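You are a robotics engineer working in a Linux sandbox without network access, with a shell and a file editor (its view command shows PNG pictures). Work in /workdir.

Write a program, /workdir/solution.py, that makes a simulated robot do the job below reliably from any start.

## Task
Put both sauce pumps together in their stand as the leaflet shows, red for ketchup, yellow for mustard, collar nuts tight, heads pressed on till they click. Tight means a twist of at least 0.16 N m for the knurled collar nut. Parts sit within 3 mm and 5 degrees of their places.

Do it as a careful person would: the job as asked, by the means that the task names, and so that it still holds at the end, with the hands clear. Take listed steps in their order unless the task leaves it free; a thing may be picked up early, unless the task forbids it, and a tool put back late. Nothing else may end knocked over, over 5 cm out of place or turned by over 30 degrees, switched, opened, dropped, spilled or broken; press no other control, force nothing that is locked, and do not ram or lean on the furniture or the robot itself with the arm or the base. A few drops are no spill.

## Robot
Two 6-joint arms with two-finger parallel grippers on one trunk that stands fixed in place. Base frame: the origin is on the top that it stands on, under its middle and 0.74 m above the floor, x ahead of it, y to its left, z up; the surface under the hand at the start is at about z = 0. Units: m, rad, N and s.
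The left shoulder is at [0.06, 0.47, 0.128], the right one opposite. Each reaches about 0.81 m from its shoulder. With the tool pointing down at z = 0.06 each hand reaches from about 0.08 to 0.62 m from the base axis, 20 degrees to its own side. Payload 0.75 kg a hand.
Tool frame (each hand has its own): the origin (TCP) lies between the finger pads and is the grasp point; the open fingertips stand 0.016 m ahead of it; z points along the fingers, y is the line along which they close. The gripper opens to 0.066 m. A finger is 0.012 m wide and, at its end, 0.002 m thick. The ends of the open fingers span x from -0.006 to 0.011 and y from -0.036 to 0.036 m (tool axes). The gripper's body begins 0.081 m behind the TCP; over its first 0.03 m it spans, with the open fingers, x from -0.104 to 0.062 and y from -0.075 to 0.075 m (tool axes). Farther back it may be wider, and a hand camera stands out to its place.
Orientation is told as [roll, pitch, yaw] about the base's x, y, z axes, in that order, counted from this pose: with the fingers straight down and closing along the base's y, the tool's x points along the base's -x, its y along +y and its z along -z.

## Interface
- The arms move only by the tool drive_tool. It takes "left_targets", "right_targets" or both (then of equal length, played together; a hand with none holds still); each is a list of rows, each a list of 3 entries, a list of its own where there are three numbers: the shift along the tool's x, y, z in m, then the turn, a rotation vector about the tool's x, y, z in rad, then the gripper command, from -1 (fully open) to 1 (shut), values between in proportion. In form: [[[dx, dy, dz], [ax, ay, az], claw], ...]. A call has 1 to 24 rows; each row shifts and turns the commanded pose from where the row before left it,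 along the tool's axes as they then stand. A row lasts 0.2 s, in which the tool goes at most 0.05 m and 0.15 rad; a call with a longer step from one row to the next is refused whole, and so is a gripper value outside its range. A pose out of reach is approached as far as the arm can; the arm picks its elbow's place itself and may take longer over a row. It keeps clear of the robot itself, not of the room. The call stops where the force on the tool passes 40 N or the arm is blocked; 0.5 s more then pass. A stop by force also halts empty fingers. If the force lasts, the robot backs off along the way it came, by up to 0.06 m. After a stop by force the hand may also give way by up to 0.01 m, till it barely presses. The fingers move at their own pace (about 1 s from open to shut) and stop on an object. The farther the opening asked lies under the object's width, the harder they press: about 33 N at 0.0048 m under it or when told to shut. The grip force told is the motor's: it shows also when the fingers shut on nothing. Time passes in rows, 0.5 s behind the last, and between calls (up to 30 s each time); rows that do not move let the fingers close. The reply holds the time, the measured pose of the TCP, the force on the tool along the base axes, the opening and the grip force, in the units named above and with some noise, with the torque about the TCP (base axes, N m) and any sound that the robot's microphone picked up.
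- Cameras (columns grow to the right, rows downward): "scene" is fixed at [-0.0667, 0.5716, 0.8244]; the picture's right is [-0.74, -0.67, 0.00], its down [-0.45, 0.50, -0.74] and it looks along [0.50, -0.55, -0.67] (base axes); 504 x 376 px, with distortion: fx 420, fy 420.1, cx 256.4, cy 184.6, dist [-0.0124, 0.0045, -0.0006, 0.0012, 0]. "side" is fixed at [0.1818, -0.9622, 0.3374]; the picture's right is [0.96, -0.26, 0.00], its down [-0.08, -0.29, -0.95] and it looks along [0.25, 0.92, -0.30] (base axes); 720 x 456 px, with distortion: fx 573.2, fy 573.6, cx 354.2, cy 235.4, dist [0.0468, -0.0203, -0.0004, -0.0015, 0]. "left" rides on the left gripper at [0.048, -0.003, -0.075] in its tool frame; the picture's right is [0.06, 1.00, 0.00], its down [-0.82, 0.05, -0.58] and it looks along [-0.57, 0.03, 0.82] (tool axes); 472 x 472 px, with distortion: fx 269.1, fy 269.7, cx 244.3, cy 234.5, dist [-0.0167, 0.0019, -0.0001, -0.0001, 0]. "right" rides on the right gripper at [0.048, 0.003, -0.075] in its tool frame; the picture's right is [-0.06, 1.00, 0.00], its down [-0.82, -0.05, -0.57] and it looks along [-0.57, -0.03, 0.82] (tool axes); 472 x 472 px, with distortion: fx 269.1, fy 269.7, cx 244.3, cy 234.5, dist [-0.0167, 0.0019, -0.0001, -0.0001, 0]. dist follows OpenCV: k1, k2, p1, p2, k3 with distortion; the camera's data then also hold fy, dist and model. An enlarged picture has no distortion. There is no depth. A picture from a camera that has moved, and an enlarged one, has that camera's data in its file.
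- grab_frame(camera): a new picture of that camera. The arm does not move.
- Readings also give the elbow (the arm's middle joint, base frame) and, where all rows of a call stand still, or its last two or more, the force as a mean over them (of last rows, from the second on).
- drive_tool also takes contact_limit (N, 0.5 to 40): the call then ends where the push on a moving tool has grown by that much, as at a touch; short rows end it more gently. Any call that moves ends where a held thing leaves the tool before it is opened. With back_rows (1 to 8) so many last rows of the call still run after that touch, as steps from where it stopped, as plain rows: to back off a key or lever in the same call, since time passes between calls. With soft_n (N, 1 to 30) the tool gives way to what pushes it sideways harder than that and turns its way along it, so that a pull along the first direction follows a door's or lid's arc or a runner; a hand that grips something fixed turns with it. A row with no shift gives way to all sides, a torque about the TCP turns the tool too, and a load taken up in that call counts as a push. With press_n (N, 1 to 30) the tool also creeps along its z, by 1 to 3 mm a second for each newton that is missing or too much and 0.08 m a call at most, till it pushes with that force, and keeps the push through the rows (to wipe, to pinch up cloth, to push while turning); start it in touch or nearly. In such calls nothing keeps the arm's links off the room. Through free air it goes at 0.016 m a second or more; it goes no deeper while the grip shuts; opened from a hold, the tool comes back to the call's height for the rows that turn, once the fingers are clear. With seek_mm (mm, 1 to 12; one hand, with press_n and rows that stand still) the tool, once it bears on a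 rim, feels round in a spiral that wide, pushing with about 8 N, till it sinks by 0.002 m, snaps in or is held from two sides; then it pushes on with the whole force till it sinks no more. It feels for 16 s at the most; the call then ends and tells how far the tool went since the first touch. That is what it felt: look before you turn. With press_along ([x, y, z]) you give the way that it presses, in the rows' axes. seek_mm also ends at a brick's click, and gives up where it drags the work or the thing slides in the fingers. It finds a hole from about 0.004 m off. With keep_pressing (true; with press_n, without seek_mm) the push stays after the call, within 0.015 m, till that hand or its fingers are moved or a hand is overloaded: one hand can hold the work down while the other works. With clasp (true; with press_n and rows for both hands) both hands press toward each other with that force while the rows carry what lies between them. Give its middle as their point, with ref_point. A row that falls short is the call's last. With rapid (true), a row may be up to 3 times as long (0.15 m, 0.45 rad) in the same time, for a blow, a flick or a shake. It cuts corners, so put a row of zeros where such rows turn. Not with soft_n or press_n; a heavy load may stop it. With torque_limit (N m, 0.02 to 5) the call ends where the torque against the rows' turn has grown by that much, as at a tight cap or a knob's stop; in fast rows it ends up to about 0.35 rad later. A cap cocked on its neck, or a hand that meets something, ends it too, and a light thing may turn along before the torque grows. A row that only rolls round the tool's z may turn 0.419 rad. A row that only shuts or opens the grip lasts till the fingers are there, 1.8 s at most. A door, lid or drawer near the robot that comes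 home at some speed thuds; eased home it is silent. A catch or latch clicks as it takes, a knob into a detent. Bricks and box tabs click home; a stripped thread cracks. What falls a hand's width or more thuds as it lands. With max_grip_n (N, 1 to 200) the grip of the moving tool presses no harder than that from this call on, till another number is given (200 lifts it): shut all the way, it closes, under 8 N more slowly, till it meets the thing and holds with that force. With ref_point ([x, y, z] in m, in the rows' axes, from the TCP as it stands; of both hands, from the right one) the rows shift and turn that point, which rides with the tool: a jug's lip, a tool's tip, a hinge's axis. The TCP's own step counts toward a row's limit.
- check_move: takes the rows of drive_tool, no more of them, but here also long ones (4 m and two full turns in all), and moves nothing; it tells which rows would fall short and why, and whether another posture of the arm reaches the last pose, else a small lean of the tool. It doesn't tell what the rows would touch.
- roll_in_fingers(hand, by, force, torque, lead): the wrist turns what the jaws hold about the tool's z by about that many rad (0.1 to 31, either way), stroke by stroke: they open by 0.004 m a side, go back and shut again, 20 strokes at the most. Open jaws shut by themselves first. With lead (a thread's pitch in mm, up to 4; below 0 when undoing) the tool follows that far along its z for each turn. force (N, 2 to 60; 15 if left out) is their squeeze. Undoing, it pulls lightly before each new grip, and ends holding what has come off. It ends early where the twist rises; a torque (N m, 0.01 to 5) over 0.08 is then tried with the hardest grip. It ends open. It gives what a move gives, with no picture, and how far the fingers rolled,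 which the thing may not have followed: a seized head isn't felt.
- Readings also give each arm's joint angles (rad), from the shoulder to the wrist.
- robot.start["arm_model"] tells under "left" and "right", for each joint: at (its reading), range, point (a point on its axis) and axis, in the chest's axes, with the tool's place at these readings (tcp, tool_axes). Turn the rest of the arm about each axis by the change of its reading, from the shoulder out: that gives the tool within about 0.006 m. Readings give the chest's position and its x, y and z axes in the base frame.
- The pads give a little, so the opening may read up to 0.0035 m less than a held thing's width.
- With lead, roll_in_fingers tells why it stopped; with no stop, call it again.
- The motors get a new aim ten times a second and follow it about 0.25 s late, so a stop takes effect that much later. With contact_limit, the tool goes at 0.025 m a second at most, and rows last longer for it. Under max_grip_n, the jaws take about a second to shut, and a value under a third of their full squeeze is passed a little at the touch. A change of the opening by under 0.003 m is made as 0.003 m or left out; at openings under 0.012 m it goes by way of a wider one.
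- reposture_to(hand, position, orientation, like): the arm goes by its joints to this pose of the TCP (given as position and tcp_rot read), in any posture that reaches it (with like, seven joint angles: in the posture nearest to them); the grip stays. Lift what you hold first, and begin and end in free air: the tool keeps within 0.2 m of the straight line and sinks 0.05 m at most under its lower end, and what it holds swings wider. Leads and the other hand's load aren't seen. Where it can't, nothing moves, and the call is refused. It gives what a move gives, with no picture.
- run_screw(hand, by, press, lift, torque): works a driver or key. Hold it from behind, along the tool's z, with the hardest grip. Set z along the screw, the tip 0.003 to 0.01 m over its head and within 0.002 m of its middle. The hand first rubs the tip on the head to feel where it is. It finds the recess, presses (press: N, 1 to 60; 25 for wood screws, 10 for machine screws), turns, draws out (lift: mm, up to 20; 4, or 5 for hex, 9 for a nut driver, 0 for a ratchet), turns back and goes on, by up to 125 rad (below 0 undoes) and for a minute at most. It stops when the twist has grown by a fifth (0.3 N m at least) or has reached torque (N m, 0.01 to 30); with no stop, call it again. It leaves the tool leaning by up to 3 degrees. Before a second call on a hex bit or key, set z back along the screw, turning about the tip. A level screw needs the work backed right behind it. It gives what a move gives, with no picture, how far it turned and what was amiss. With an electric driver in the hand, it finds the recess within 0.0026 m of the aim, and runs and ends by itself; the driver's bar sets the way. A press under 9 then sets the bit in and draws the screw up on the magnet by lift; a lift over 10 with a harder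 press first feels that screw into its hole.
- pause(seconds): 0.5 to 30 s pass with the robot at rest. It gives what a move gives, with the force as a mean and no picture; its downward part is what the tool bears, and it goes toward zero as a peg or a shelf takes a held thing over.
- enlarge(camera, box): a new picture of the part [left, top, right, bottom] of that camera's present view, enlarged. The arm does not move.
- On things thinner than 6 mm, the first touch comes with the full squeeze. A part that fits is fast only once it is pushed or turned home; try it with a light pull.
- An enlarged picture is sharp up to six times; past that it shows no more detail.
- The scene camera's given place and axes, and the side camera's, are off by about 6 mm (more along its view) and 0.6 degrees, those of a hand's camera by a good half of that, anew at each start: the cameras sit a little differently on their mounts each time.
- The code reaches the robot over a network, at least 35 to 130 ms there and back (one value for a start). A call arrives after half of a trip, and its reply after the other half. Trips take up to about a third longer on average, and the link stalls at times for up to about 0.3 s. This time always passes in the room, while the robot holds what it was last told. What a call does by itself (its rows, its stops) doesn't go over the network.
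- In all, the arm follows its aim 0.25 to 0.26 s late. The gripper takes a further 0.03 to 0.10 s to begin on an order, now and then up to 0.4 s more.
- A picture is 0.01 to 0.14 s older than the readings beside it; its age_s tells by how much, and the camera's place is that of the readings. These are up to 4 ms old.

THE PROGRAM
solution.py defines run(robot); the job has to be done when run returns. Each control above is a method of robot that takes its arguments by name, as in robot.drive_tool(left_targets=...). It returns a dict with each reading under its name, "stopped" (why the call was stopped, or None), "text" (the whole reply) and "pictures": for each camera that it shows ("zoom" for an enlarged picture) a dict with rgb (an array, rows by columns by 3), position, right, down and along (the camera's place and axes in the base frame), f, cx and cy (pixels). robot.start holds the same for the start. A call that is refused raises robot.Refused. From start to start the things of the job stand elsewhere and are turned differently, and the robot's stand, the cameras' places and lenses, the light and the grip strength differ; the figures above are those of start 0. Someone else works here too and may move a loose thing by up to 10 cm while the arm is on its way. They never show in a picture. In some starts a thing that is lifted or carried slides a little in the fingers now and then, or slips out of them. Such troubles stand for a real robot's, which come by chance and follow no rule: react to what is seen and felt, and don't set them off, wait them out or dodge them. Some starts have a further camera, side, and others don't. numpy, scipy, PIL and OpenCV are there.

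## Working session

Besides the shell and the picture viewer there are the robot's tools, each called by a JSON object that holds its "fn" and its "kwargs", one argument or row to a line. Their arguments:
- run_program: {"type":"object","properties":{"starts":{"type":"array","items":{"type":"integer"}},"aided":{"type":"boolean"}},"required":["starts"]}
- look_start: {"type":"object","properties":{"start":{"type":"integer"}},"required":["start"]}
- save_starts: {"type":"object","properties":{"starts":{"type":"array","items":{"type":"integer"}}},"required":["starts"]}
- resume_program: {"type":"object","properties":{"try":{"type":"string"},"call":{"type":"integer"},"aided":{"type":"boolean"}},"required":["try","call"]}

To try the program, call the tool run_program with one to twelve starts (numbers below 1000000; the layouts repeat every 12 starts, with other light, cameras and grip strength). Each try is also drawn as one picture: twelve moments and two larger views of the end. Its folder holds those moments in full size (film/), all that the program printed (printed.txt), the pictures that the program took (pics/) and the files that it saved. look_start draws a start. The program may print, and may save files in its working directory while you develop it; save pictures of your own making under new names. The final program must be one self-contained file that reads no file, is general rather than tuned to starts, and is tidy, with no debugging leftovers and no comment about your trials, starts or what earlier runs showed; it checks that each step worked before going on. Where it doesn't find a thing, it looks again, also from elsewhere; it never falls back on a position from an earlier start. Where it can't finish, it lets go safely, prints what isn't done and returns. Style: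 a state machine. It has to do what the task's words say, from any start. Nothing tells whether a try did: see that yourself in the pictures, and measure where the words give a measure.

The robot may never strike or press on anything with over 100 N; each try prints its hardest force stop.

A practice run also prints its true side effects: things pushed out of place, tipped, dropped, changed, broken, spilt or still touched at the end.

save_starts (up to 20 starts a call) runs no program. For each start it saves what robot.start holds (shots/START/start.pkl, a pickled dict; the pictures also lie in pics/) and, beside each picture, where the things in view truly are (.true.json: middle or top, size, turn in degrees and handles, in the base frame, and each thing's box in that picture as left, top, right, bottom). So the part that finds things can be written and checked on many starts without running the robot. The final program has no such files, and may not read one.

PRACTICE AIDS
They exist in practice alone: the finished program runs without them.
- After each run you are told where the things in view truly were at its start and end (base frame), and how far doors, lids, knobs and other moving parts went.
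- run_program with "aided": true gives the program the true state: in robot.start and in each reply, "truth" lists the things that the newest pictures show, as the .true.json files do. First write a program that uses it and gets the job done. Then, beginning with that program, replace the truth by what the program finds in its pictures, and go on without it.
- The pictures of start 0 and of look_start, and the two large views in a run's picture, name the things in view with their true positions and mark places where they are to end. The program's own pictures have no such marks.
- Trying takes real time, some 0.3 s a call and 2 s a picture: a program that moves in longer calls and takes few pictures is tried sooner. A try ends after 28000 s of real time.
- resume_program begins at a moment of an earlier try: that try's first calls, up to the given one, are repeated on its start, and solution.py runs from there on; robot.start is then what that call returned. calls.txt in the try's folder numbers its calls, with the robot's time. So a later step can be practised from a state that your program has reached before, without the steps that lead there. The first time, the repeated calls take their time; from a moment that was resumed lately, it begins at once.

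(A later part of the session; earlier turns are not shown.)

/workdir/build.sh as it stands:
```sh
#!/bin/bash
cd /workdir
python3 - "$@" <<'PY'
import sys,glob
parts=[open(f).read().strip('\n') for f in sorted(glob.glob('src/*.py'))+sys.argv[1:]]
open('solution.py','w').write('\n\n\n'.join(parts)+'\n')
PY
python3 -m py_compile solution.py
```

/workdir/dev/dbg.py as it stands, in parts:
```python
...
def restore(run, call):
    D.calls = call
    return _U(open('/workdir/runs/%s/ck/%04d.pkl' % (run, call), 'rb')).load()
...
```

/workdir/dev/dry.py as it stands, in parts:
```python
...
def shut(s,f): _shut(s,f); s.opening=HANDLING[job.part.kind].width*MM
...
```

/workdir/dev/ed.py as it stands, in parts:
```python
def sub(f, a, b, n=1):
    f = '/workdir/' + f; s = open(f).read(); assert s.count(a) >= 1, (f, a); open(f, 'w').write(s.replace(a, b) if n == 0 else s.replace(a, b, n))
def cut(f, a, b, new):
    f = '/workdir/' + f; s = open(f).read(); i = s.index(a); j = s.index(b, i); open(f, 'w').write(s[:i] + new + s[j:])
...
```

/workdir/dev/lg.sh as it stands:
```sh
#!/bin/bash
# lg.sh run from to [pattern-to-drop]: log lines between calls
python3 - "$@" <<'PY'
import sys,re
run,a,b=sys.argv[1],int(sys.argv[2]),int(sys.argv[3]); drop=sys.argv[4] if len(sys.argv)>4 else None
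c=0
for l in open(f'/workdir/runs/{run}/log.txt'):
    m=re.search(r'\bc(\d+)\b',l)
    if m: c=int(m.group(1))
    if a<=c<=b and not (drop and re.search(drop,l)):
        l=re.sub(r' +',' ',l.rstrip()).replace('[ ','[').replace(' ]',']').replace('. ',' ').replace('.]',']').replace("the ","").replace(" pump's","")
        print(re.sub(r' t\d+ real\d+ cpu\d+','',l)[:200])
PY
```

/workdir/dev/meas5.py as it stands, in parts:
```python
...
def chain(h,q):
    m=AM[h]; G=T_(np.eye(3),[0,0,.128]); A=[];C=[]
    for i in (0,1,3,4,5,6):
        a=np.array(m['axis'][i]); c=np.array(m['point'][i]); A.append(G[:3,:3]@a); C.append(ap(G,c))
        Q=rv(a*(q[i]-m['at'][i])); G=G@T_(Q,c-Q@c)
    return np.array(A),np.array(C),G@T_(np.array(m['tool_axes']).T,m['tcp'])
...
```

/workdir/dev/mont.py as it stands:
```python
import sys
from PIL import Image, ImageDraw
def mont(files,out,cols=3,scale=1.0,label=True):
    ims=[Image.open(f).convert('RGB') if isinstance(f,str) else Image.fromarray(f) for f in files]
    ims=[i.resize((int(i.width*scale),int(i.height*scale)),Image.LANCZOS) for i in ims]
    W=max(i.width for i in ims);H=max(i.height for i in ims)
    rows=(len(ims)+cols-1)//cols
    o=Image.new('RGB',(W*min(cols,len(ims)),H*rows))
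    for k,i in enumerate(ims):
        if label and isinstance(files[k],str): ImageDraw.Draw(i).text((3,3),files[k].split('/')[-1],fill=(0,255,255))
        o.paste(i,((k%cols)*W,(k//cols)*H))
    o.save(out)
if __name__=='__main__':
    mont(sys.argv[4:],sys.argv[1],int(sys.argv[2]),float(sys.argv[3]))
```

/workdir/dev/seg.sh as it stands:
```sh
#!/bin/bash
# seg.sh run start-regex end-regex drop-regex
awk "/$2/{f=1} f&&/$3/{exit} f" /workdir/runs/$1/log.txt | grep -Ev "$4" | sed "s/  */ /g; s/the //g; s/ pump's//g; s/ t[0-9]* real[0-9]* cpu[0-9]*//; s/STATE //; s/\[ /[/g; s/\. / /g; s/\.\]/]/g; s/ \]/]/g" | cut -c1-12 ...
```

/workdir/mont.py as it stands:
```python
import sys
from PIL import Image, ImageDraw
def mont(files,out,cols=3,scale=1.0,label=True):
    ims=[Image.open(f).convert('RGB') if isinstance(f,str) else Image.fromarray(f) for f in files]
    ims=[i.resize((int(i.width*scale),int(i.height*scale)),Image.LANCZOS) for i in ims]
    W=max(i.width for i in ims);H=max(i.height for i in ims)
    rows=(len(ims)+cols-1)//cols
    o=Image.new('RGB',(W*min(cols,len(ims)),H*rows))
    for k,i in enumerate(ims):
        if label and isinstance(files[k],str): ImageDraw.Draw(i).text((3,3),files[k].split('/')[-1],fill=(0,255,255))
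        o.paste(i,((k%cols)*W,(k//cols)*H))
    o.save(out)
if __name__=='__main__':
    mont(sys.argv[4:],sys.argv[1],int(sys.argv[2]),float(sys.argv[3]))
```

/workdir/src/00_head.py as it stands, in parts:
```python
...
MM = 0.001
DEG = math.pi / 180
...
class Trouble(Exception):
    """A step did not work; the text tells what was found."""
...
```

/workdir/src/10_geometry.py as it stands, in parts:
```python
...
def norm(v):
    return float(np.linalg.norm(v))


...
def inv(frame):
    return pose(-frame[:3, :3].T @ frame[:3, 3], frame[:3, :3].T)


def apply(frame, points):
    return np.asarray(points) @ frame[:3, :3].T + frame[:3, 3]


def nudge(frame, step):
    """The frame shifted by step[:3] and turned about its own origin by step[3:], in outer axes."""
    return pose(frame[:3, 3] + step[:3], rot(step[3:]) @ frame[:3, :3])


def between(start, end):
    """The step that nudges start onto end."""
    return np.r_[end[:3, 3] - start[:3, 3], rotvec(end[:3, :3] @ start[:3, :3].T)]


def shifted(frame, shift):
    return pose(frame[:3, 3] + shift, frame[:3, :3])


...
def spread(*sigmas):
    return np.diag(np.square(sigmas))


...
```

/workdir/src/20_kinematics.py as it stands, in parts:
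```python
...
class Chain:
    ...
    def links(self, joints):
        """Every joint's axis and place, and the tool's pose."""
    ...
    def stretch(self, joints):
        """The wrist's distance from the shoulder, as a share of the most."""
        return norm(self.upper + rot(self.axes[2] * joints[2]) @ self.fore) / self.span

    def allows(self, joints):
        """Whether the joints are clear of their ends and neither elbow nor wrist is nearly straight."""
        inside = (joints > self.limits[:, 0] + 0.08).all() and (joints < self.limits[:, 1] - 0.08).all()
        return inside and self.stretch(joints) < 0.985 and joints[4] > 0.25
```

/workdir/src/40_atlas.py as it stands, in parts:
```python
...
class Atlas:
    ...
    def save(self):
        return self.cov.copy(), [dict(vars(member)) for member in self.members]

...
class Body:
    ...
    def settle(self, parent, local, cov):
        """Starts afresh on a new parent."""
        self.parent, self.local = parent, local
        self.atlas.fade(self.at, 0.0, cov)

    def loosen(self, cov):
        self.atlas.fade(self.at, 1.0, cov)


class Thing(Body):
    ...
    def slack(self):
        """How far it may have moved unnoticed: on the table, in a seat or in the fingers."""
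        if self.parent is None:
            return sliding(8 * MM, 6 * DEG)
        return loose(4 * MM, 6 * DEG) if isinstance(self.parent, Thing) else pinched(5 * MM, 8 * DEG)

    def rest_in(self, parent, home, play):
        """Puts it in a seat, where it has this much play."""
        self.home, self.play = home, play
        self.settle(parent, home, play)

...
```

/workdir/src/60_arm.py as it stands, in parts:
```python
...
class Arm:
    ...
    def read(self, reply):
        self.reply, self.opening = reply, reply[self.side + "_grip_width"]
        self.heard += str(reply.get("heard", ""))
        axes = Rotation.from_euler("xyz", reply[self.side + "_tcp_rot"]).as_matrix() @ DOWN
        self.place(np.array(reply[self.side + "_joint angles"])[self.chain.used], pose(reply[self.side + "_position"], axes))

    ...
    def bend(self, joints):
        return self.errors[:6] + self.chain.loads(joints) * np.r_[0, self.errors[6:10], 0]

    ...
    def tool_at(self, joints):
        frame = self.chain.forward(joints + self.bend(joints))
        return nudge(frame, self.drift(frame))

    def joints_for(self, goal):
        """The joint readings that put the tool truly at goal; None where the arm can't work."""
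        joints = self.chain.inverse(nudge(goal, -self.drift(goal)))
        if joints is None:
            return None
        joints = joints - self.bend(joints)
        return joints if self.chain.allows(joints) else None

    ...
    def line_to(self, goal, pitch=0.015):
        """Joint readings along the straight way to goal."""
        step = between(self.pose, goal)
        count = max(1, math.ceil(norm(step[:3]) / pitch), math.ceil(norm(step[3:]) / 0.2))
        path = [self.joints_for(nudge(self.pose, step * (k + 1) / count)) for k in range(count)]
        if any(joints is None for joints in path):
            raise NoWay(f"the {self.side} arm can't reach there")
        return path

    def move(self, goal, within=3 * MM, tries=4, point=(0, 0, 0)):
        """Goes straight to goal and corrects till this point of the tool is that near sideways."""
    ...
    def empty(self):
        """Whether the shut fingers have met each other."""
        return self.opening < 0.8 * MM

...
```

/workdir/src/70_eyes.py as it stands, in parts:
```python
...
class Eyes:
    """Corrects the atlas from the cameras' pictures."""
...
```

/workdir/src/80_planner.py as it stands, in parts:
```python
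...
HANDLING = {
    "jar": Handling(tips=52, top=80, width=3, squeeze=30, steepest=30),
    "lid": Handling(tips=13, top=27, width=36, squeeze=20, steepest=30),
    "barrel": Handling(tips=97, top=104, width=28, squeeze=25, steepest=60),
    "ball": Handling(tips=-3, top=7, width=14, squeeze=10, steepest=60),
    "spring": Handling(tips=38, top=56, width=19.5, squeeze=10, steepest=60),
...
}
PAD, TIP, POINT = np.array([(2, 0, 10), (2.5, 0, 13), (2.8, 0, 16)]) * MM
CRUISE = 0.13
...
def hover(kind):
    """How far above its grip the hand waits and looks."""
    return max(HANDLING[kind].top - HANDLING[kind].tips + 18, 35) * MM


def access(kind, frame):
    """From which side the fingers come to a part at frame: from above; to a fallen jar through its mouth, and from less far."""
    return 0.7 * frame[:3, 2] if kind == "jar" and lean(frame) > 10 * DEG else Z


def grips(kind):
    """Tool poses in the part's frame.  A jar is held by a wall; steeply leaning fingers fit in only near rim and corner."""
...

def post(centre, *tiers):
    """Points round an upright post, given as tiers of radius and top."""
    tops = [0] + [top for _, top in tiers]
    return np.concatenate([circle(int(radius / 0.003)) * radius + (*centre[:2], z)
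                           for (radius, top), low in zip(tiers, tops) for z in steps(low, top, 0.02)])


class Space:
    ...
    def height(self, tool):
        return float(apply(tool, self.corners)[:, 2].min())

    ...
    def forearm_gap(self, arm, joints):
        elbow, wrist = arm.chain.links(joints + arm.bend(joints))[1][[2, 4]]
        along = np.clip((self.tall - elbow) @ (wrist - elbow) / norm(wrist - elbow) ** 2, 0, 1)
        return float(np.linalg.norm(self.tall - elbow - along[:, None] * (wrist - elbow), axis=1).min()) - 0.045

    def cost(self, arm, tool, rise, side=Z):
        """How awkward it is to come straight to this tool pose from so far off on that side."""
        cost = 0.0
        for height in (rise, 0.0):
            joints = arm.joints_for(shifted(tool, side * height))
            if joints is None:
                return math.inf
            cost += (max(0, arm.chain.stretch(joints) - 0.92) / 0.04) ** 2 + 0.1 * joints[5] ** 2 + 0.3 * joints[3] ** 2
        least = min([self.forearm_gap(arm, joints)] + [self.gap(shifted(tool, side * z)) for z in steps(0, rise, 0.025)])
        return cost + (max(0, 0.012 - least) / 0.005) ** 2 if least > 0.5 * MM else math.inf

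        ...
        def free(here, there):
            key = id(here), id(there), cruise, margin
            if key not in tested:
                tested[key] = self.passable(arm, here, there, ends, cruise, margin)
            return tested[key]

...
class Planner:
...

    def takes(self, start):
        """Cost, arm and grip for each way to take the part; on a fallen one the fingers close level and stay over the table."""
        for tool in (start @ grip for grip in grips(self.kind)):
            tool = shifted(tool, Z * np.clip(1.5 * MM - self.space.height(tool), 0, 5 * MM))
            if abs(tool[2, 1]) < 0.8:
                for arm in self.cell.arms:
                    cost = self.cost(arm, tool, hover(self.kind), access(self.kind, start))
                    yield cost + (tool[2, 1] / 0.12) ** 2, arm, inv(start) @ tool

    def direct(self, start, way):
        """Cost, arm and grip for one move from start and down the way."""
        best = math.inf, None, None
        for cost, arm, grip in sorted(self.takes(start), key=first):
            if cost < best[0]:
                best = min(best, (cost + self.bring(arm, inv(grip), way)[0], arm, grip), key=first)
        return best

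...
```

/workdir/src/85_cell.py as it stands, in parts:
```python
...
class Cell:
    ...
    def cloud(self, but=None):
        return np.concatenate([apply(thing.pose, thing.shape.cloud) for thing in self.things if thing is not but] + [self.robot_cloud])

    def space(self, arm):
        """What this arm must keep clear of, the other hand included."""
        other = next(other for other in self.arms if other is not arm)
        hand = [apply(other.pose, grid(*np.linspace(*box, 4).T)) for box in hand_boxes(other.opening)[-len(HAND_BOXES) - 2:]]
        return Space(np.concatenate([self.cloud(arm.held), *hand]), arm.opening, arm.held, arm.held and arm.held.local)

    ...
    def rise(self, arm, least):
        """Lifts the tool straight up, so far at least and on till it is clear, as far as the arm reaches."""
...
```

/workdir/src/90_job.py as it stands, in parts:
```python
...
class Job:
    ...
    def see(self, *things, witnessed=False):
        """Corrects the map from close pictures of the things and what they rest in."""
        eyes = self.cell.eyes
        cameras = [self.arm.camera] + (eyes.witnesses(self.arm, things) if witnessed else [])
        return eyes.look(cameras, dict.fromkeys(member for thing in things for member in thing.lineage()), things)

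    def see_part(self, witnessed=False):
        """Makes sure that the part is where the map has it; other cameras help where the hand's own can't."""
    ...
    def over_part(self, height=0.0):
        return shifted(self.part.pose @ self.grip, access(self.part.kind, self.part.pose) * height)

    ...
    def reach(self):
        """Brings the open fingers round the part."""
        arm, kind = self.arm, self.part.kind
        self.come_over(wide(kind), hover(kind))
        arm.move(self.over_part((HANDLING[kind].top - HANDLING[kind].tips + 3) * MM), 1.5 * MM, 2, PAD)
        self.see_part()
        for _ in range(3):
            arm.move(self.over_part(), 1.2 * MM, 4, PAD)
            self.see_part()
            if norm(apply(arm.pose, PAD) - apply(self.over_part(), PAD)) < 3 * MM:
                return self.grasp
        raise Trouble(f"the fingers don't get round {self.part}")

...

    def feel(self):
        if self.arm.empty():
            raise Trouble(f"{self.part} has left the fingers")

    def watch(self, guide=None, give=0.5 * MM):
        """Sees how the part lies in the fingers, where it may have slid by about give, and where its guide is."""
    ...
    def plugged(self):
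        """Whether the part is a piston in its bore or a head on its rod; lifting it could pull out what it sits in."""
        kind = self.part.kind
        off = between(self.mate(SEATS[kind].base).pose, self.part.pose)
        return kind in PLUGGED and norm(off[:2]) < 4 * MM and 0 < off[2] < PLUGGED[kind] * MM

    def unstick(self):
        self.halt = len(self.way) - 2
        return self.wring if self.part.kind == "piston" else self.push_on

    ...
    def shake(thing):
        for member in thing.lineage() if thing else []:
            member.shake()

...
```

```bash
cd /workdir && grep -h -E "TRUTH.*(head|piston|nut)" runs/034_start*/log.txt | sed "s/  */ /g" | awk '{for(i=1;i<=NF;i++) if($i=="tilt") printf "%s:%s ", $3, $(i+1)}'; echo; grep -h "thud" runs/034_start*/log.txt | tr '\n' ' '; grep -l "thud, thud" runs/034*/log.txt; dev/seg.sh 034_start34 "STATE reach.*red.*lid" "STATE reach.*yellow.*lid" " fit |LOOK" | grep -B1 -E "^(back_off|lower|let_go|carry|reach|recover)" | grep -v "^--" | head -70
```

```text
piston:0 piston:0 collar:0 collar:0 collar:0 collar:0 pump:3 pump:3 piston:0 piston:0 collar:0 collar:0 collar:0 collar:0 pump:2 pump:2 piston:0 piston:0 collar:0 collar:0 collar:0 collar:0 pump:1 pump:1 piston:0 piston:0 collar:0 collar:0 collar:0 collar:0 pump:2 pump:2 piston:0 piston:0 collar:0 collar:0 collar:0 collar:0 pump:2 pump:2 
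  NOTE c480 ['heard: thud']   NOTE c524 ['heard: thud']   NOTE c576 ['heard: thud, thud']   NOTE c625 ['heard: thud']   NOTE c500 ['heard: thud']   NOTE c543 ['heard: thud']   NOTE c463 ['heard: thud']   NOTE c505 ['heard: thud']   NOTE c517 ['heard: thud']   NOTE c567 ['heard: thud']   NOTE c539 ['heard: thud']   NOTE c581 ['heard: thud'] runs/034_start29/log.txt
reach c154 red lid right tilt 0 az 56 -> red jar
 c166 r drive3 [0 0.1 40] miss [-0.1 -0.2 -4.5] F [-0.2 -0.1 -4.4] w 34.9
carry c167 red lid h-6 inhand [-0 -0.1 -1.3 -0 -0 -0] lean 0.1 miss [-121.7 146 -46.8] tilt 0
line_up c177 red lid h12 inhand [-0.1 -0 -1.2 0 -0.1 -0] lean 0.2 miss [0.1 0.5 0.3] tilt 0
lower c177 red lid 
 c186 r drive1 [0.5 0.4 -0.3] miss [-0.3 -0.2 0.6] F [-3.5 -5.4 -2] w 34.9
lower c189 red lid 
 c192 r drive1 [0 0 -0] miss [-0 0.1 -0] F [0.3 -1.2 5.1] w 34.9
back_off c195 red lid h3 inhand [-0 -0 -1.3 0.1 -0.2 -0.1] lean 0.4 miss [0.4 0.4 -3.6] tilt 0
 c201 r drive1 [0.2 -1.1 -2.4] miss [0.3 0.2 0.6] F [-1.8 -5 -1.1] w 34.9
lower c204 red lid 
 c207 r drive1 [0 0 0] miss [-0.2 -0.1 0.1] F [-0.1 0.7 5.1] w 34.9
back_off c210 red lid h3 inhand [-0.1 -0 -1.4 0.1 -0.3 -0.1] lean 0.2 miss [0.5 0.8 -2.7] tilt 0
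 c215 r drive1 [-0.5 -1 -0.7] miss [0.3 0.3 -0] F [4.1 8.1 0.1] w 34.9
lower c218 red lid 
 c221 r drive1 [0 0 -0] miss [0 -0 -0] F [-0.5 0.9 4.1] w 34.9
back_off c224 red lid h3 inhand [-0.1 -0.1 -1.3 0.1 -0.3 -0.2] lean 0.2 miss [0.2 0.9 -2.7] tilt 0
 c230 r drive1 [-0.7 -0 -0.9] miss [0.3 -0.5 -1.1] F [2.5 3.5 -0.6] w 34.9
lower c233 red lid 
 c236 r drive1 [0 0 0] miss [-0.1 -0.1 -0] F [-0.3 0.4 2.7] w 34.9
back_off c239 red lid h3 inhand [-0.1 -0 -1.4 0.2 -0.2 -0.2] lean 0.3 miss [0 0.7 -2.4] tilt 0
 c246 r drive1 [0.2 -0.6 -1.7] miss [0.2 0.1 -0.2] F [0.7 1.4 2.2] w 34.9
lower c249 red lid 
 c252 r drive1 [0 0 0] miss [-0.1 0.1 -0] F [-0.6 1.8 8.1] w 34.9
back_off c255 red lid h3 inhand [0 -0.1 -1.4 0.2 0 -0.3] lean 0.1 miss [0.6 0.9 -2.8] tilt 0
PRINT trouble: red lid catches on its way in
recover c255 red lid 
 c257 r drive2 [-0.1 0.1 30] miss [0.3 0.1 -0.5] F [0 -0.8 -5.4] w 34.9
carry c257 red lid h3 inhand [0 -0.1 -1.4 0.2 0 -0.3] lean 0.2 miss [1 0.8 26.9] tilt 0
line_up c267 red lid h12 inhand [-0 -0.1 -1.4 0.1 -0.2 -0.4] lean 0.3 miss [0.5 0.3 2.4] tilt 0
lower c267 red lid 
line_up c273 red lid h3 inhand [-0 -0.1 -1.3 0.2 -0.2 -0.4] lean 0.3 miss [0.1 -0.6 -1.1] tilt 0
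lower c273 red lid 
 c276 r drive1 [0 0 0] miss [0.1 0.3 -0] F [1.9 3.8 7.4] w 34.9
back_off c279 red lid h3 inhand [0.1 -0.1 -1.3 0.2 0.1 -0.4] lean 1.1 miss [1.9 0.9 -3.7] tilt 1
 c287 r drive1 [0.4 0.4 1.3] miss [-0 0.1 -1] F [-4.5 -6.1 -1.6] w 34.9
lower c290 red lid 
 c294 r drive1 [0 0 0] miss [-0.1 0.1 -0] F [-1.3 -1.6 8.8] w 34.9
back_off c297 red lid h3 inhand [0 -0.1 -1.3 0.2 0.1 -0.5] lean 0.1 miss [1.1 1.1 -2.9] tilt 0
 c302 r drive1 [-0.9 0.3 -0.2] miss [0.5 0 0.4] F [1.3 2.8 -3.3] w 34.9
lower c305 red lid 
 c309 r drive1 [0 0 0] miss [0.1 0 -0] F [0.4 0.9 9.3] w 34.9
back_off c312 red lid h3 inhand [0.1 -0.1 -1.2 0.3 0.4 -0.5] lean 0.2 miss [0.3 1.6 -2.9] tilt 1
 c318 r drive1 [0.6 -0.2 -0.6] miss [-0.1 0 0.2] F [3.1 6.1 0.3] w 34.9
lower c321 red lid 
 c328 r drive1 [0 0 0] miss [-0.1 0.1 -0] F [1.8 2.8 2.6] w 34.9
let_go c331 red lid h-6 inhand [0.3 -0.1 -1.5 0.2 0.8 -0.6] lean 0.1 miss [0.2 1.2 -0.4] tilt 1
```

```bash
cd /workdir && grep -n "PRINT" runs/034_start29/log.txt; grep -v " fit " runs/034_start29/log.txt | grep -B22 -A8 "PRINT trouble" | sed "s/  */ /g; s/the //g; s/ pump's//g; s/ t[0-9]* real[0-9]* cpu[0-9]*//; s/STATE //; s/\[ /[/g" | cut -c1-130
```

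```text
419:PRINT trouble: the yellow pump's jar doesn't show in the fingers
1426:PRINT trouble: the left arm can't reach there
3138:PRINT both pumps are put together
 LOOK c159 ri+si+sc stand:0.88 jar:0.74
line_up c159 yellow jar h12 inhand [-0.4 0.1 -2.2 0. -0.3 0.1] lean 0.3 miss [1.1 -0.4 1.4] tilt 1
lower c159 yellow jar 
 c160 r drive1 [-1.1 0.3 -5.3] miss [0.8 0.3 0. ] F [-0.7 0.5 2.3] w 2.0
 c161 r drive1 [-1.1 -0.5 -5.2] miss [1.6 0.3 0. ] F [0.3 0.9 2.7] w 2.0
 c162 r drive1 [-0. 0. 0.] miss [-0.2 0. -1.3] F [-1. -0.7 2.1] w 2.0
 LOOK c165 ri+si+sc stand:0.87 jar:0.73
line_up c165 yellow jar h3 inhand [-0.4 0.1 -2.2 0. -0.3 0.1] lean 0.3 miss [0.5 -0.2 -1.4] tilt 1
lower c165 yellow jar 
 c166 r drive1 [-0.7 0.2 -2.5] miss [0.8 -0.4 0.6] F [1. -0.1 2. ] w 2.0
 c167 r drive1 [-1.2 0.5 -3.1] miss [1.1 -0.7 0.7] F [1. 0.6 2.5] w 2.0
 c168 r drive1 [-1.5 0.9 -3.3] miss [1.3 -1. 1.7] F [0.9 1.3 2.7] w 2.0
 c169 r drive1 [-0. 0. 0.] miss [0. 0. -0.4] F [-1.8 -0.7 -0.4] w 2.0
 LOOK c172 ri+si+sc stand:0.84 jar:0.74
line_up c172 yellow jar h-6 inhand [-0.5 0.1 -2.6 0.1 -0.4 0.1] lean 0.1 miss [0.5 -0.2 1.2] tilt 1
lower c172 yellow jar 
 c173 r drive1 [-0.5 0.3 -9.2] miss [0.8 -0.4 0.9] F [0.9 0.7 1.9] w 2.0
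 c174 r drive1 [-1.4 0.6 -10.2] miss [1.1 -0.6 1.2] F [0.7 1.2 2. ] w 2.0
 c175 r drive1 [-1.4 0.7 -10.5] miss [1.3 -0.4 2.3] F [0.5 -0.2 7.7] w 2.0
 c176 r drive1 [-0. 0. 0.] miss [-0. 0.1 0. ] F [-2.1 -0.9 5.7] w 2.0
 LOOK c179 ri+si+sc stand:0.83 jar:0.00
 LOOK c182 ri+si+sc stand:0.86 jar:0.00
PRINT trouble: yellow jar doesn't show in fingers
recover c182 yellow jar 
 c184 r drive3 [0. 0. 40.1] miss [1.6 1.1 -1.8] F [-0.4 0.1 -5. ] w 2.0
carry c184 yellow jar h-6 inhand [-0.5 0.1 -2.7 0.1 -0.4 0.1] lean 0.3 miss [2. 1.2 13.8] tilt 1
 c185 r drive1 [-1.9 -1.1 29.3] miss [-0.6 -0.1 -0.3] F [-0.7 1.1 -5. ] w 2.0
 LOOK c186 ri stand:0.86 rack:0.93 lid:-
 LOOK c189 ri+si+sc stand:0.87 jar:0.74
 c190 r drive2 [0.7 0.3 -24. ] miss [-0.1 -0.1 2.2] F [0.8 0.9 2.9] w 2.0
 c191 r drive1 [-0.2 -0.2 -2.4] miss [0.2 0.2 0.1] F [0.8 -0.1 2.4] w 2.0
--
line_up c617 yellow ball h9 inhand [-3.4 -0.3 -2.5 -0. -0. 0. ] lean 0.6 miss [-1.3 -0.7 -1.1] tilt 1
 c618 r drive1 [1.3 0.7 1.1] miss [-0.5 -0.3 -0.7] F [-5.6 -4. -1.4] w 12.9
 LOOK c621 ri+si+sc stand:0.89 jar:0.39 lid:0.89 barrel:0.88 ball:-
 LOOK c624 ri+si+sc stand:0.88 jar:0.40 lid:0.90 barrel:0.88 ball:-
let_go c624 yellow ball h9 inhand [-3.3 -0.3 -2.5 -0. -0. 0. ] lean 0.6 miss [-0.7 -0.2 -0.8] tilt 1
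 NOTE c625 ['heard: thud']
 c626 r drive3 [0. 0. 40.] miss [-1.6 1.2 0.4] F [0.5 0.2 -3.5] w 24.8
peer c626 yellow ball 
 LOOK c627 ri stand:- jar:- lid:- barrel:0.86
 GREEN c628 1.84 off-axis 20
choose c628 
reach c628 red spring left tilt 40 az -36 -> red barrel
 c630 r drive1 [-55.7 -278.8 138.1] miss [1.8 -0.4 -2.7] F [1.1 -0.4 -3.8] w 24.8
 c632 l drive1 [144.5 -423.2 -176.6] miss [0.6 0.1 2.8] F [1.4 -0.7 3.5] w 39.4
 LOOK c633 le rack:0.86 nut:-
 LOOK c634 le rack:0.90 spring:0.73
 c635 l drive1 [-1.9 -0.9 -51.7] miss [-0.1 0.7 2.4] F [1.1 -0.8 2.8] w 39.4
 LOOK c636 le rack:- spring:0.81
 c637 l drive2 [0.3 -1.3 -18.6] miss [-0. -1.6 0.1] F [-0.6 -0.9 2.4] w 39.4
 c638 l drive1 [0. 1.7 -0.1] miss [0.3 -0.6 -0.3] F [4. -4.7 -1.5] w 39.4
 LOOK c639 le rack:- spring:0.74
 c640 l drive2 [0.1 0.1 -20.6] miss [1. 1.3 0.2] F [0. -1.8 3.3] w 39.4
PRINT trouble: left arm can't reach there
recover c640 red spring 
 c643 l drive2 [0.1 -0.1 30. ] miss [-0.2 0.7 -1.2] F [0.7 0. -5.3] w 39.4
choose c643 
reach c643 red spring left tilt 40 az -36 -> red barrel
 c645 l drive1 [-0.9 -1.8 56.6] miss [-0.8 -1.5 -1.7] F [0.1 -0.2 -4.7] w 39.4
 LOOK c646 le rack:0.83 nut:-
 LOOK c647 le rack:- spring:0.77
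 c648 l drive1 [1. 1. -48.7] miss [-0.5 -1.5 3.6] F [1.7 -1.2 2.4] w 39.4
```

```bash
cd /workdir && dev/lg.sh 034_start29 170 182 "stand" | grep -v drive | head -34; python3 mont.py /tmp/m.png 3 0.7 $(for n in 0177 0178 0179; do echo runs/034_start29/ov/$n.jpg; done); dev/seg.sh 034_start29 "STATE recover c182" "STATE reach.*red.*lid" " fit |LOOK|drive"; cat src/20_kinematics.py | sed -n 1,75p
```

```text
 fit c170 ri x1.4 yjar n80 q0.75 b26 s0.4 [0 0.4 -0.4 -0.2 -0.1 -0]
 fit c171 si x3.8 yjar n65 q0.93 b2 s1.7 [0.1 0.3 1.6 -0.2 -0.2 0.2]
 fit c172 sc x3.4 yjar n157 q0.54 b1 s1.7 [0.1 -0.3 1.7 -0 -0.3 0.2]
STATE line_up c172 yellow jar h-6 inhand [-0.5 0.1 -2.6 0.1 -0.4 0.1] lean 0.1 miss [0.5 -0.2 1.2] tilt 1
STATE lower c172 yellow jar
 fit c177 ri x1.3 yjar n79 q0.65 b26 s1.2 [-0 0.3 -0.8 -4.2 0.3 0.1]
 fit c178 si x4.4 yjar n73 q0.23 b3 s0.9 [0.1 0 0.9 -0.2 0.1 -0.1]
 fit c179 sc x3.6 yjar n128 q0.47 b1 s1.2 [0.1 0.6 2.1 0 -0.1 0.1]
 fit c177 ri x1.3 yjar n79 q0.71 b62 s2.1 [-1.5 -8 2.5 -1 -0.4 -0.3]
 fit c178 si x4.4 yjar n62 q0.39 b5 s2.9 [-0.2 -5.7 -3.3 -0.1 0.1 -0.2]
 fit c179 sc x3.6 yjar n139 q0.45 b1 s2.1 [-0.2 -2.5 -1.4 -0.2 -0.1 -0]
 fit c179 sc x3.6 yjar n133 q0.53 b16 s0.7 [-0.3 -0.1 -0.8 -0.2 -1.4 -0.3]
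 fit c177 ri x1.3 yjar n79 q0.71 b62 s2.1 [-1.5 -8 2.5 -1 -0.4 -0.3]
 fit c179 sc x3.6 yjar n133 q0.53 b16 s0.7 [-0.3 -0.1 -0.8 -0.2 -1.4 -0.3]
 fit c177 ri x1.3 yjar n79 q0.71 b62 s2.1 [-1.5 -8 2.5 -1 -0.4 -0.3]
 fit c178 si x4.4 yjar n62 q0.39 b5 s2.9 [-0.2 -5.7 -3.3 -0.1 0.1 -0.2]
 fit c180 ri x1.0 yjar n79 q0.76 b79 s2.1 [-2 -0.8 -8.1 -1.4 -1.1 -0.7]
 fit c181 si x3.8 yjar n57 q0.35 b3 s3.4 [0.3 4.9 2 -0.1 0.1 0.1]
 fit c182 sc x3.4 yjar n139 q0.43 b1 s2.3 [-0.3 2.3 3 0 0.2 -0]
 fit c180 ri x1.0 yjar n79 q0.78 b91 s1.6 [-2.1 -1.6 -7 -0.8 -1.1 -0.9]
 fit c181 si x3.8 yjar n54 q0.38 b3 s2.9 [0.2 3.7 1.9 -0 -0 0.1]
 fit c182 sc x3.4 yjar n139 q0.45 b1 s2.6 [-0.1 2.4 2.3 0.1 0.1 0.1]
 fit c182 sc x3.4 yjar n133 q0.56 b27 s1.0 [0.1 2.9 2.2 -2.3 -1.4 -0.6]
 fit c180 ri x1.0 yjar n79 q0.78 b91 s1.6 [-2.1 -1.6 -7 -0.8 -1.1 -0.9]
 fit c182 sc x3.4 yjar n133 q0.56 b27 s1.0 [0.1 2.9 2.2 -2.3 -1.4 -0.6]
 fit c180 ri x1.0 yjar n79 q0.78 b91 s1.6 [-2.1 -1.6 -7 -0.8 -1.1 -0.9]
 fit c181 si x3.8 yjar n54 q0.38 b3 s2.9 [0.2 3.7 1.9 -0 -0 0.1]
PRINT trouble: yellow jar doesn't show in fingers
STATE recover c182 yellow jar
recover c182 yellow jar 
carry c184 yellow jar h-6 inhand [-0.5 0.1 -2.7 0.1 -0.4 0.1] lean 0.3 miss [2 1.2 13.8] tilt 1
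line_up c194 yellow jar h12 inhand [-0.5 0.1 -2.2 0 -0.4 0.1] lean 0.1 miss [0.2 0.2 -0.4] tilt 0
lower c194 yellow jar 
line_up c199 yellow jar h3 inhand [-0.5 0.1 -2.2 0 -0.4 0.1] lean 0.1 miss [0.1 0.1 -0] tilt 0
lower c199 yellow jar 
line_up c206 yellow jar h-6 inhand [-0.6 0.1 -2.4 0 -0.5 0.1] lean 0.3 miss [0.8 -0.5 -1.3] tilt 1
lower c206 yellow jar 
back_off c214 yellow jar h-6 inhand [-0.9 0.2 -4.2 -0.1 -1 -0.1] lean 0.7 miss [1 -0.2 -23.5] tilt 0
lower c217 yellow jar 
back_off c223 yellow jar h-6 inhand [-0.7 0 -3.9 0.1 -0.8 0] lean 0.1 miss [0.4 0.6 -23.4] tilt 1
lower c224 yellow jar 
back_off c230 yellow jar h-6 inhand [-1 -0.4 -3.8 0.5 -1.1 -0] lean 0.4 miss [-0.2 0.4 -23.4] tilt 1
let_go c230 yellow jar h-6 inhand [-1 -0.4 -3.8 0.5 -1.1 -0] lean 0.4 miss [-0.2 0.4 -23.4] tilt 1
verify c232 yellow jar 
 RESULT yellow jar [55.3 8.8 11.1] lean 0.5
 TRUTH sauce jar [351 -260 49] yaw -72.0 tilt 0 | mine [359.8 -256.6 11] yaw -71.1 lean 0.2 stand [-72.0]
choose c235 
# ---------------------------------------------------------------- one arm's joints

class Chain:
    """Six joints: waist, shoulder, elbow and a wrist whose three axes meet in one point."""

    def __init__(self, model, chest):
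        self.used = [i for i, axis in enumerate(model["axis"]) if any(axis)]
        self.limits = np.array(model["range"])[self.used]
        self.axes = np.array([unit(model["axis"][i]) for i in self.used])
        self.points = np.array(model["point"])[self.used] + chest
        self.tool = pose(np.add(model["tcp"], chest), Rotation.from_matrix(np.transpose(model["tool_axes"])).as_matrix())
        axes, self.points, self.tool = self.links(-np.array(model["at"])[self.used])
        self.axes = np.round(axes)
        self.signs = self.axes.sum(1)
        self.shoulder, elbow, self.wrist = self.points[[1, 2, 4]]
        self.upper, self.fore = elbow - self.shoulder, self.wrist - elbow
        self.span = norm(self.upper) + norm(self.fore)

    def links(self, joints):
        """Every joint's axis and place, and the tool's pose."""
        frame, axes, points = np.eye(4), [], []
        for axis, point, angle in zip(self.axes, self.points, joints):
            axes.append(frame[:3, :3] @ axis)
            points.append(apply(frame, point))
            turn = rot(axis * angle)
            frame = frame @ pose(point - turn @ point, turn)
        return np.array(axes), np.array(points), frame @ self.tool

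    def forward(self, joints):
        return self.links(joints)[2]

    def inverse(self, goal):
        """Joints for a tool pose with the elbow up and the wrist unflipped; None if out of reach."""
        motion = goal @ inv(self.tool)
        to_wrist = apply(motion, self.wrist) - self.shoulder
        a, b, c = norm(self.upper), norm(self.fore), norm(to_wrist)
        if not abs(a - b) + 0.05 < c < a + b - 0.002:
            return None
        waist = heading(to_wrist)
        rise = math.atan2(to_wrist[2], math.hypot(*to_wrist[:2]))
        upper = rise + math.acos((a * a + c * c - b * b) / (2 * a * c))
        fore = rise - math.acos((b * b + c * c - a * a) / (2 * b * c))
        shoulder = math.atan2(self.upper[2], self.upper[0]) - upper
        elbow = math.atan2(self.fore[2], self.fore[0]) - fore - shoulder
        hand = (rot(Z * waist) @ rot(Y * (shoulder + elbow))).T @ motion[:3, :3]
        along = int(np.argmax(abs(self.axes[3])))
        angles = Rotation.from_matrix(hand).as_euler("XYX" if along == 0 else "ZYZ")
        return np.r_[waist, shoulder, elbow, angles] * self.signs

    def slope(self, joints):
        """The tool's step for each joint's turn."""
        axes, points, tool = self.links(joints)
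        return np.r_[np.cross(axes, tool[:3, 3] - points).T, axes.T]

    def loads(self, joints):
        """About the torque (N m) that the arm's weight puts on each joint."""
        axes, points, tool = self.links(joints)
        masses = [(0.8, (points[1] + points[2]) / 2, 2), (0.7, (points[2] + points[4]) / 2, 3),
                  (0.9, apply(tool, (0, 0, -0.11)), 6)]
        loads = np.zeros(6)
        for mass, centre, carriers in masses:
            arms = centre - points[:carriers]
            loads[:carriers] += 9.81 * mass * (axes[:carriers, 1] * arms[:, 0] - axes[:carriers, 0] * arms[:, 1])
        return loads

    def stretch(self, joints):
        """The wrist's distance from the shoulder, as a share of the most."""
        return norm(self.upper + rot(self.axes[2] * joints[2]) @ self.fore) / self.span

    def allows(self, joints):
        """Whether the joints are clear of their ends and neither elbow nor wrist is nearly straight."""
        inside = (joints > self.limits[:, 0] + 0.08).all() and (joints < self.limits[:, 1] - 0.08).all()
        return inside and self.stretch(joints) < 0.985 and joints[4] > 0.25
```

View /tmp/m.png

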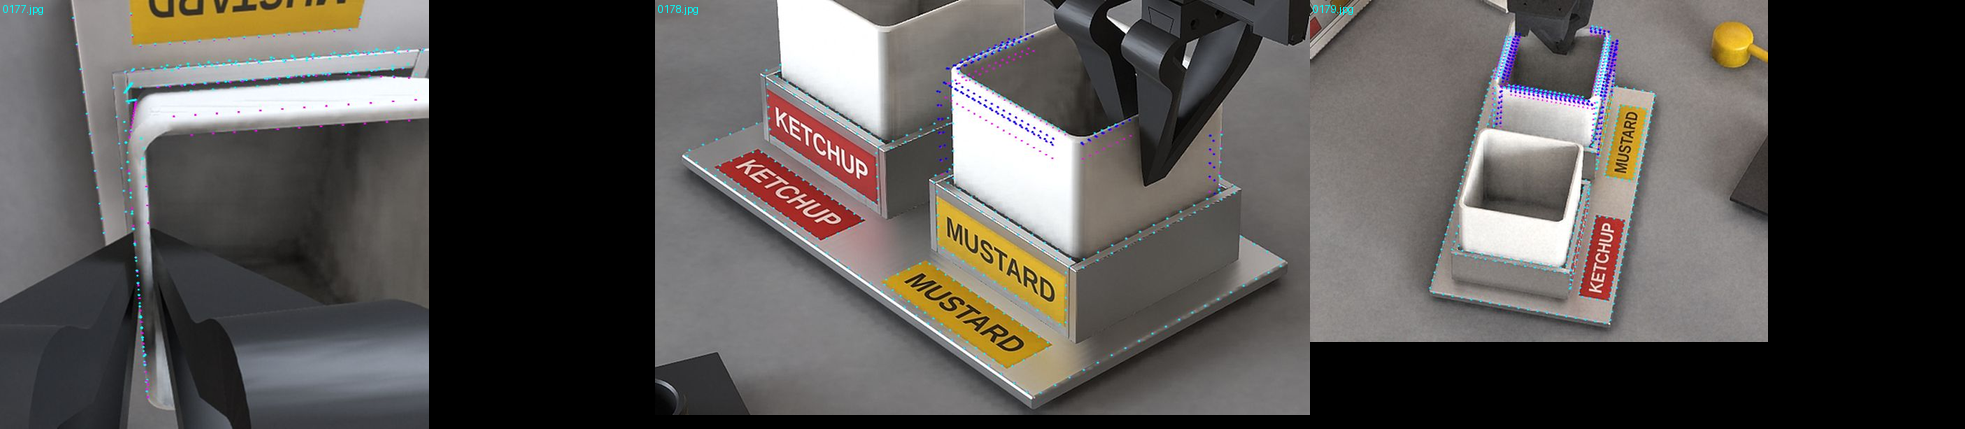

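```bash
cd /workdir && python3 - <<'E'
exec(open('dev/ed.py').read())
# spare margin
sub(K,'''    def allows(self, joints):
        """Whether the joints are clear of their ends and neither elbow nor wrist is nearly straight."""
        inside = (joints > self.limits[:, 0] + 0.08).all() and (joints < self.limits[:, 1] - 0.08).all()
        return inside and self.stretch(joints) < 0.985 and joints[4] > 0.25''',
'''    def allows(self, joints, spare):
        """Whether the joints are clear of their ends and neither elbow nor wrist is nearly straight, with so much to spare."""
        inside = (joints > self.limits[:, 0] + 0.08 * spare).all() and (joints < self.limits[:, 1] - 0.08 * spare).all()
        return inside and self.stretch(joints) < 1 - 0.015 * spare and joints[4] > 0.25 * spare''')
sub(R,'def joints_for(self, goal):','def joints_for(self, goal, spare=1.0):')
sub(R,'self.chain.allows(joints)','self.chain.allows(joints, spare)')
sub(R,'step * (k + 1) / count)) for k','step * (k + 1) / count), 0.6) for k')
# sight line
sub(P,'''def post(centre, *tiers):''','''def gap_to_line(points, start, end):
    along = np.clip((points - start) @ (end - start) / norm(end - start) ** 2, 0, 1)
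    return float(np.linalg.norm(points - start - along[:, None] * (end - start), axis=1).min(initial=1))


def post(centre, *tiers):''')
cut(P,'''        elbow, wrist = arm.chain.links(joints + arm.bend(joints))[1][[2, 4]]''','''    def cost(self, arm, tool, rise, side=Z):
        """How''','''        return gap_to_line(self.tall, *arm.chain.links(joints + arm.bend(joints))[1][[2, 4]]) - 0.045

''')
cut(P,'''    def takes(self, start):''','''    def direct(self''','''    def takes(self, start):
        """Cost, arm and grip for each way to take the part: best with the fingers closing level and the camera's sight free."""
        near = self.space.cloud[np.linalg.norm(self.space.cloud - start[:3, 3], axis=1) < 0.15]
        for tool in (start @ grip for grip in grips(self.kind)):
            tool = shifted(tool, Z * np.clip(1.5 * MM - self.space.height(tool), 0, 5 * MM))
            for arm in self.cell.arms if abs(tool[2, 1]) < 0.8 else []:
                blind = gap_to_line(near, *apply(tool, [0 * Z, arm.camera.mount[:3, 3]])) < 7 * MM
                cost = self.cost(arm, tool, hover(self.kind), access(self.kind, start))
                yield cost + (tool[2, 1] / 0.12) ** 2 + 4 * blind, arm, inv(start) @ tool

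''')
sub(P,'(2.5, 0, 13)','(2.5, 0, 13.4)')
cut(J,'''        for _ in range(3):
            arm.move(self.over_part(), 1.2 * MM, 4, PAD)''','''    def feel(self):''','''        within = (0.7 if kind == "ball" else 1.2) * MM
        for _ in range(4):
            arm.move(self.over_part(), within, 4, PAD)
            self.see_part()
            miss = norm(apply(arm.pose, PAD) - apply(self.over_part(), PAD))
            if miss < 2.5 * within:
                return self.grasp
            if miss > 10 * MM:
                break
        raise Trouble(f"the fingers don't get round {self.part}")

    def grasp(self):
        arm, part, base = self.arm, self.part, self.part.parent
        arm.shut(HANDLING[part.kind].squeeze)
        low, local = arm.joints, inv(arm.pose) @ part.pose
        self.shake(part)
        if not -4.5 * MM < arm.opening - HANDLING[part.kind].width * MM < 3 * MM or arm.empty():
            raise Trouble(f"the fingers have not got {part} right")
        centred = nudge(local, between(local, inv(self.grip)) * (0, 1, 0, 1, 0, 1))
        part.settle(arm, centred, spread(1 * MM, 0.5 * MM, 1 * MM, 2 * DEG, 2 * DEG, 2 * DEG))
        arm.held, self.snags = part, 0
        if self.plugged():
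            return self.unstick()
        self.cell.rise(arm, 35 * MM)
        if part.kind == "ball" and base and not self.stays(base):
            arm.move(arm.tool_at(low), 1 * MM)
            arm.held = None
            part.rest_in(base, shifted(part.home, Z * 1.5 * MM), part.play)
            raise Trouble(f"the fingers have pinched the post under {part}")
        self.watch()
        return self.carry

    def stays(self, rack):
        """Whether the rack has stayed on the table; if not, the map keeps it where it was."""
        before, saved = rack.pose, self.cell.atlas.save()
        for witnessed, quality in ((False, Eyes.GOOD), (True, 0)):
            found = self.see(rack, witnessed=witnessed)[rack]
            if witnessed and found is None or (found or 0) > quality and norm(between(before, rack.pose)[:3]) < 8 * MM:
                return True
            self.cell.atlas.restore(saved)
        rack.loosen(rack.slack())
        return False

''')
E
./build.sh dev/dbg.py && cat dev/off.py dev/dry.py | head -90; grep -n "mount" src/50_vision.py
```

```text
import glob,json,pickle,sys,os,time
sys.path.insert(0,'/workdir')
exec('\n\n'.join(open(f).read() for f in sorted(glob.glob('/workdir/src/*.py'))))
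from PIL import Image
from mont import mont
np.set_printoptions(precision=1,suppress=True,linewidth=200)
U6 = np.r_[[1000] * 3, [1 / DEG] * 3]
def load(f):
    d=json.load(open(f[:-4]+'.json')); d['rgb']=np.array(Image.open(f).convert('RGB')); return d
class Fake:
    def __init__(s,n): s.start=pickle.load(open(f'/workdir/shots/{n}/start.pkl','rb'))
def show(arm,pic):
    reading=picture_pose(pic)@inv(arm.mount); arm.place(arm.chain.inverse(reading),reading); return View(pic)
def scene0(atlas):
    things=[]
    def add(kind, name, parent, local, cov): things.append(Thing(atlas, kind, name, parent, local, cov)); return things[-1]
    r = math.radians; c = on_table(1 * MM, 1 * DEG)
    add('stand', 'stand', None, flat(.375, -.144, 0, r(-85)), c)
    add('jar', 'jar L', None, flat(.378, .032, 0, r(-84)), c); add('jar', 'jar R', None, flat(.391, -.323, 0, r(-77)), c)
    add('lid', 'lid L', None, flat(.213, .03, 0, r(-100)), c); add('lid', 'lid R', None, flat(.191, -.341, 0, r(-76)), c)
    add('nut', 'nut L', None, flat(.366, .139), c); add('nut', 'nut R', None, flat(.365, -.489), c)
    add('head', 'head L', None, flat(.2, .165, 0, r(-80)) @ flat(0, .0215), c)
    for n, f in (('L', flat(.508, .196, 0, r(-85))), ('R', flat(.502, -.486, 0, r(91)))):
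        rack = add('rack', 'rack ' + n, None, f @ flat(.066), c)
        for k, x, z in (('barrel', -66, 5), ('spring', -16, 5), ('piston', 30, 5), ('ball', 74, 15)): add(k, k + ' ' + n, rack, flat(x * MM, 0, z * MM), loose(.5 * MM, 1 * DEG))
    return things
# dry run of the state machine with an ideal robot and no vision
exec(open('/workdir/dev/off.py').read())
class Ideal(Fake):
    Refused=KeyError
    def drive_tool(s,**k): return {}
    def roll_in_fingers(s,**k): return {}
def call(self,rows,**o):
    for r in rows: assert norm(r[0])<.0501 and norm(r[1])<.1501,r
    Ideal.rows+=len(rows); self.opening=(1-self.claw)/2*self.OPEN if self.claw<1 else self.opening
def drive(self,path,pace=.02,learn=0):
    for q in path: self.call(self.rows_to(q,pace)); self.stand_at(q)
Arm.call=call; Arm.drive=drive; Camera.view=lambda s,b=None:None; Eyes.register=lambda s,t:None
Arm.lower=lambda s,goal,*a:s.move(goal,1e-4)
Arm.roll=lambda s,a,t:(20,True)
def push(s,f): s.heard='snap'; return 5
Arm.push=push
_shut=Arm.shut
def shut(s,f): _shut(s,f); s.opening=HANDLING[job.part.kind].width*MM
Arm.shut=shut
Eyes.look=lambda s,cams,things,frame=None:{t:.9 for t in things}
Eyes.calibrate=lambda *a:True
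Eyes.green_bore=lambda *a:job.part.kind=="ball"
def find(s,thing,shots,near=None):
    p=[p for k,c,p in LAY if k==thing.kind and c==thing.colour][0]; thing.settle(None,p,on_table(.001,.01)); s.eyes.things+=thing.family(); return True
Finder.find=find
_r=Job.reach
def reach(s):
    OUT.append('%s%s:%s%.0f%s'%(s.part.colour[0],s.part.kind[:3],s.arm.side[0].upper(),math.acos(np.clip(-s.over_part()[2,2],-1,1))/DEG,'' if s.way[0].guide else '>%s'%np.round(s.way[0].mouth[:2,3]*100).astype(int))); return _r(s)
Job.reach=reach
_fa=Planner.from_above
def fa(s,*a):
    r=_fa(s,*a); OUT.append('(%s%.0f)'%(r[0].side[0].upper(),math.acos(np.clip(-r[1][2,2],-1,1))/DEG)); return r
Planner.from_above=fa
import collections
WIT=[]
_w=Eyes.witnesses
def w(s,arm,things):
    r=_w(s,arm,things); WIT.append('+'.join(c.name[:2] for c in r) or 'NONE:'+things[-1].kind); return r
Eyes.witnesses=w
for n in map(int,sys.argv[1].split(',')):
    LAY=pickle.load(open(f'/workdir/dev/lay{n}.pkl','rb')); OUT=[]; Ideal.rows=0; t0=time.process_time()
    job=Job(Ideal(n)); job.run(job.survey); print(n,'cpu %.0f rows %d'%(time.process_time()-t0,Ideal.rows),' '.join(OUT),flush=True)
    print('   witnesses',dict(collections.Counter(WIT)),[np.round(a.joints,1) for a in job.cell.arms]); WIT.clear()
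105:        self.robot, self.name, self.lens, self.mount = robot, name, Lens(picture), picture_pose(picture)
107:            self.mount = inv(arm.chain.forward(arm.joints)) @ self.mount
108:        super().__init__(atlas, arm, self.mount, self.ON_HAND if arm else self.IN_ROOM)
115:            self.parent.place(self.parent.joints, picture_pose(picture) @ inv(self.mount))
```

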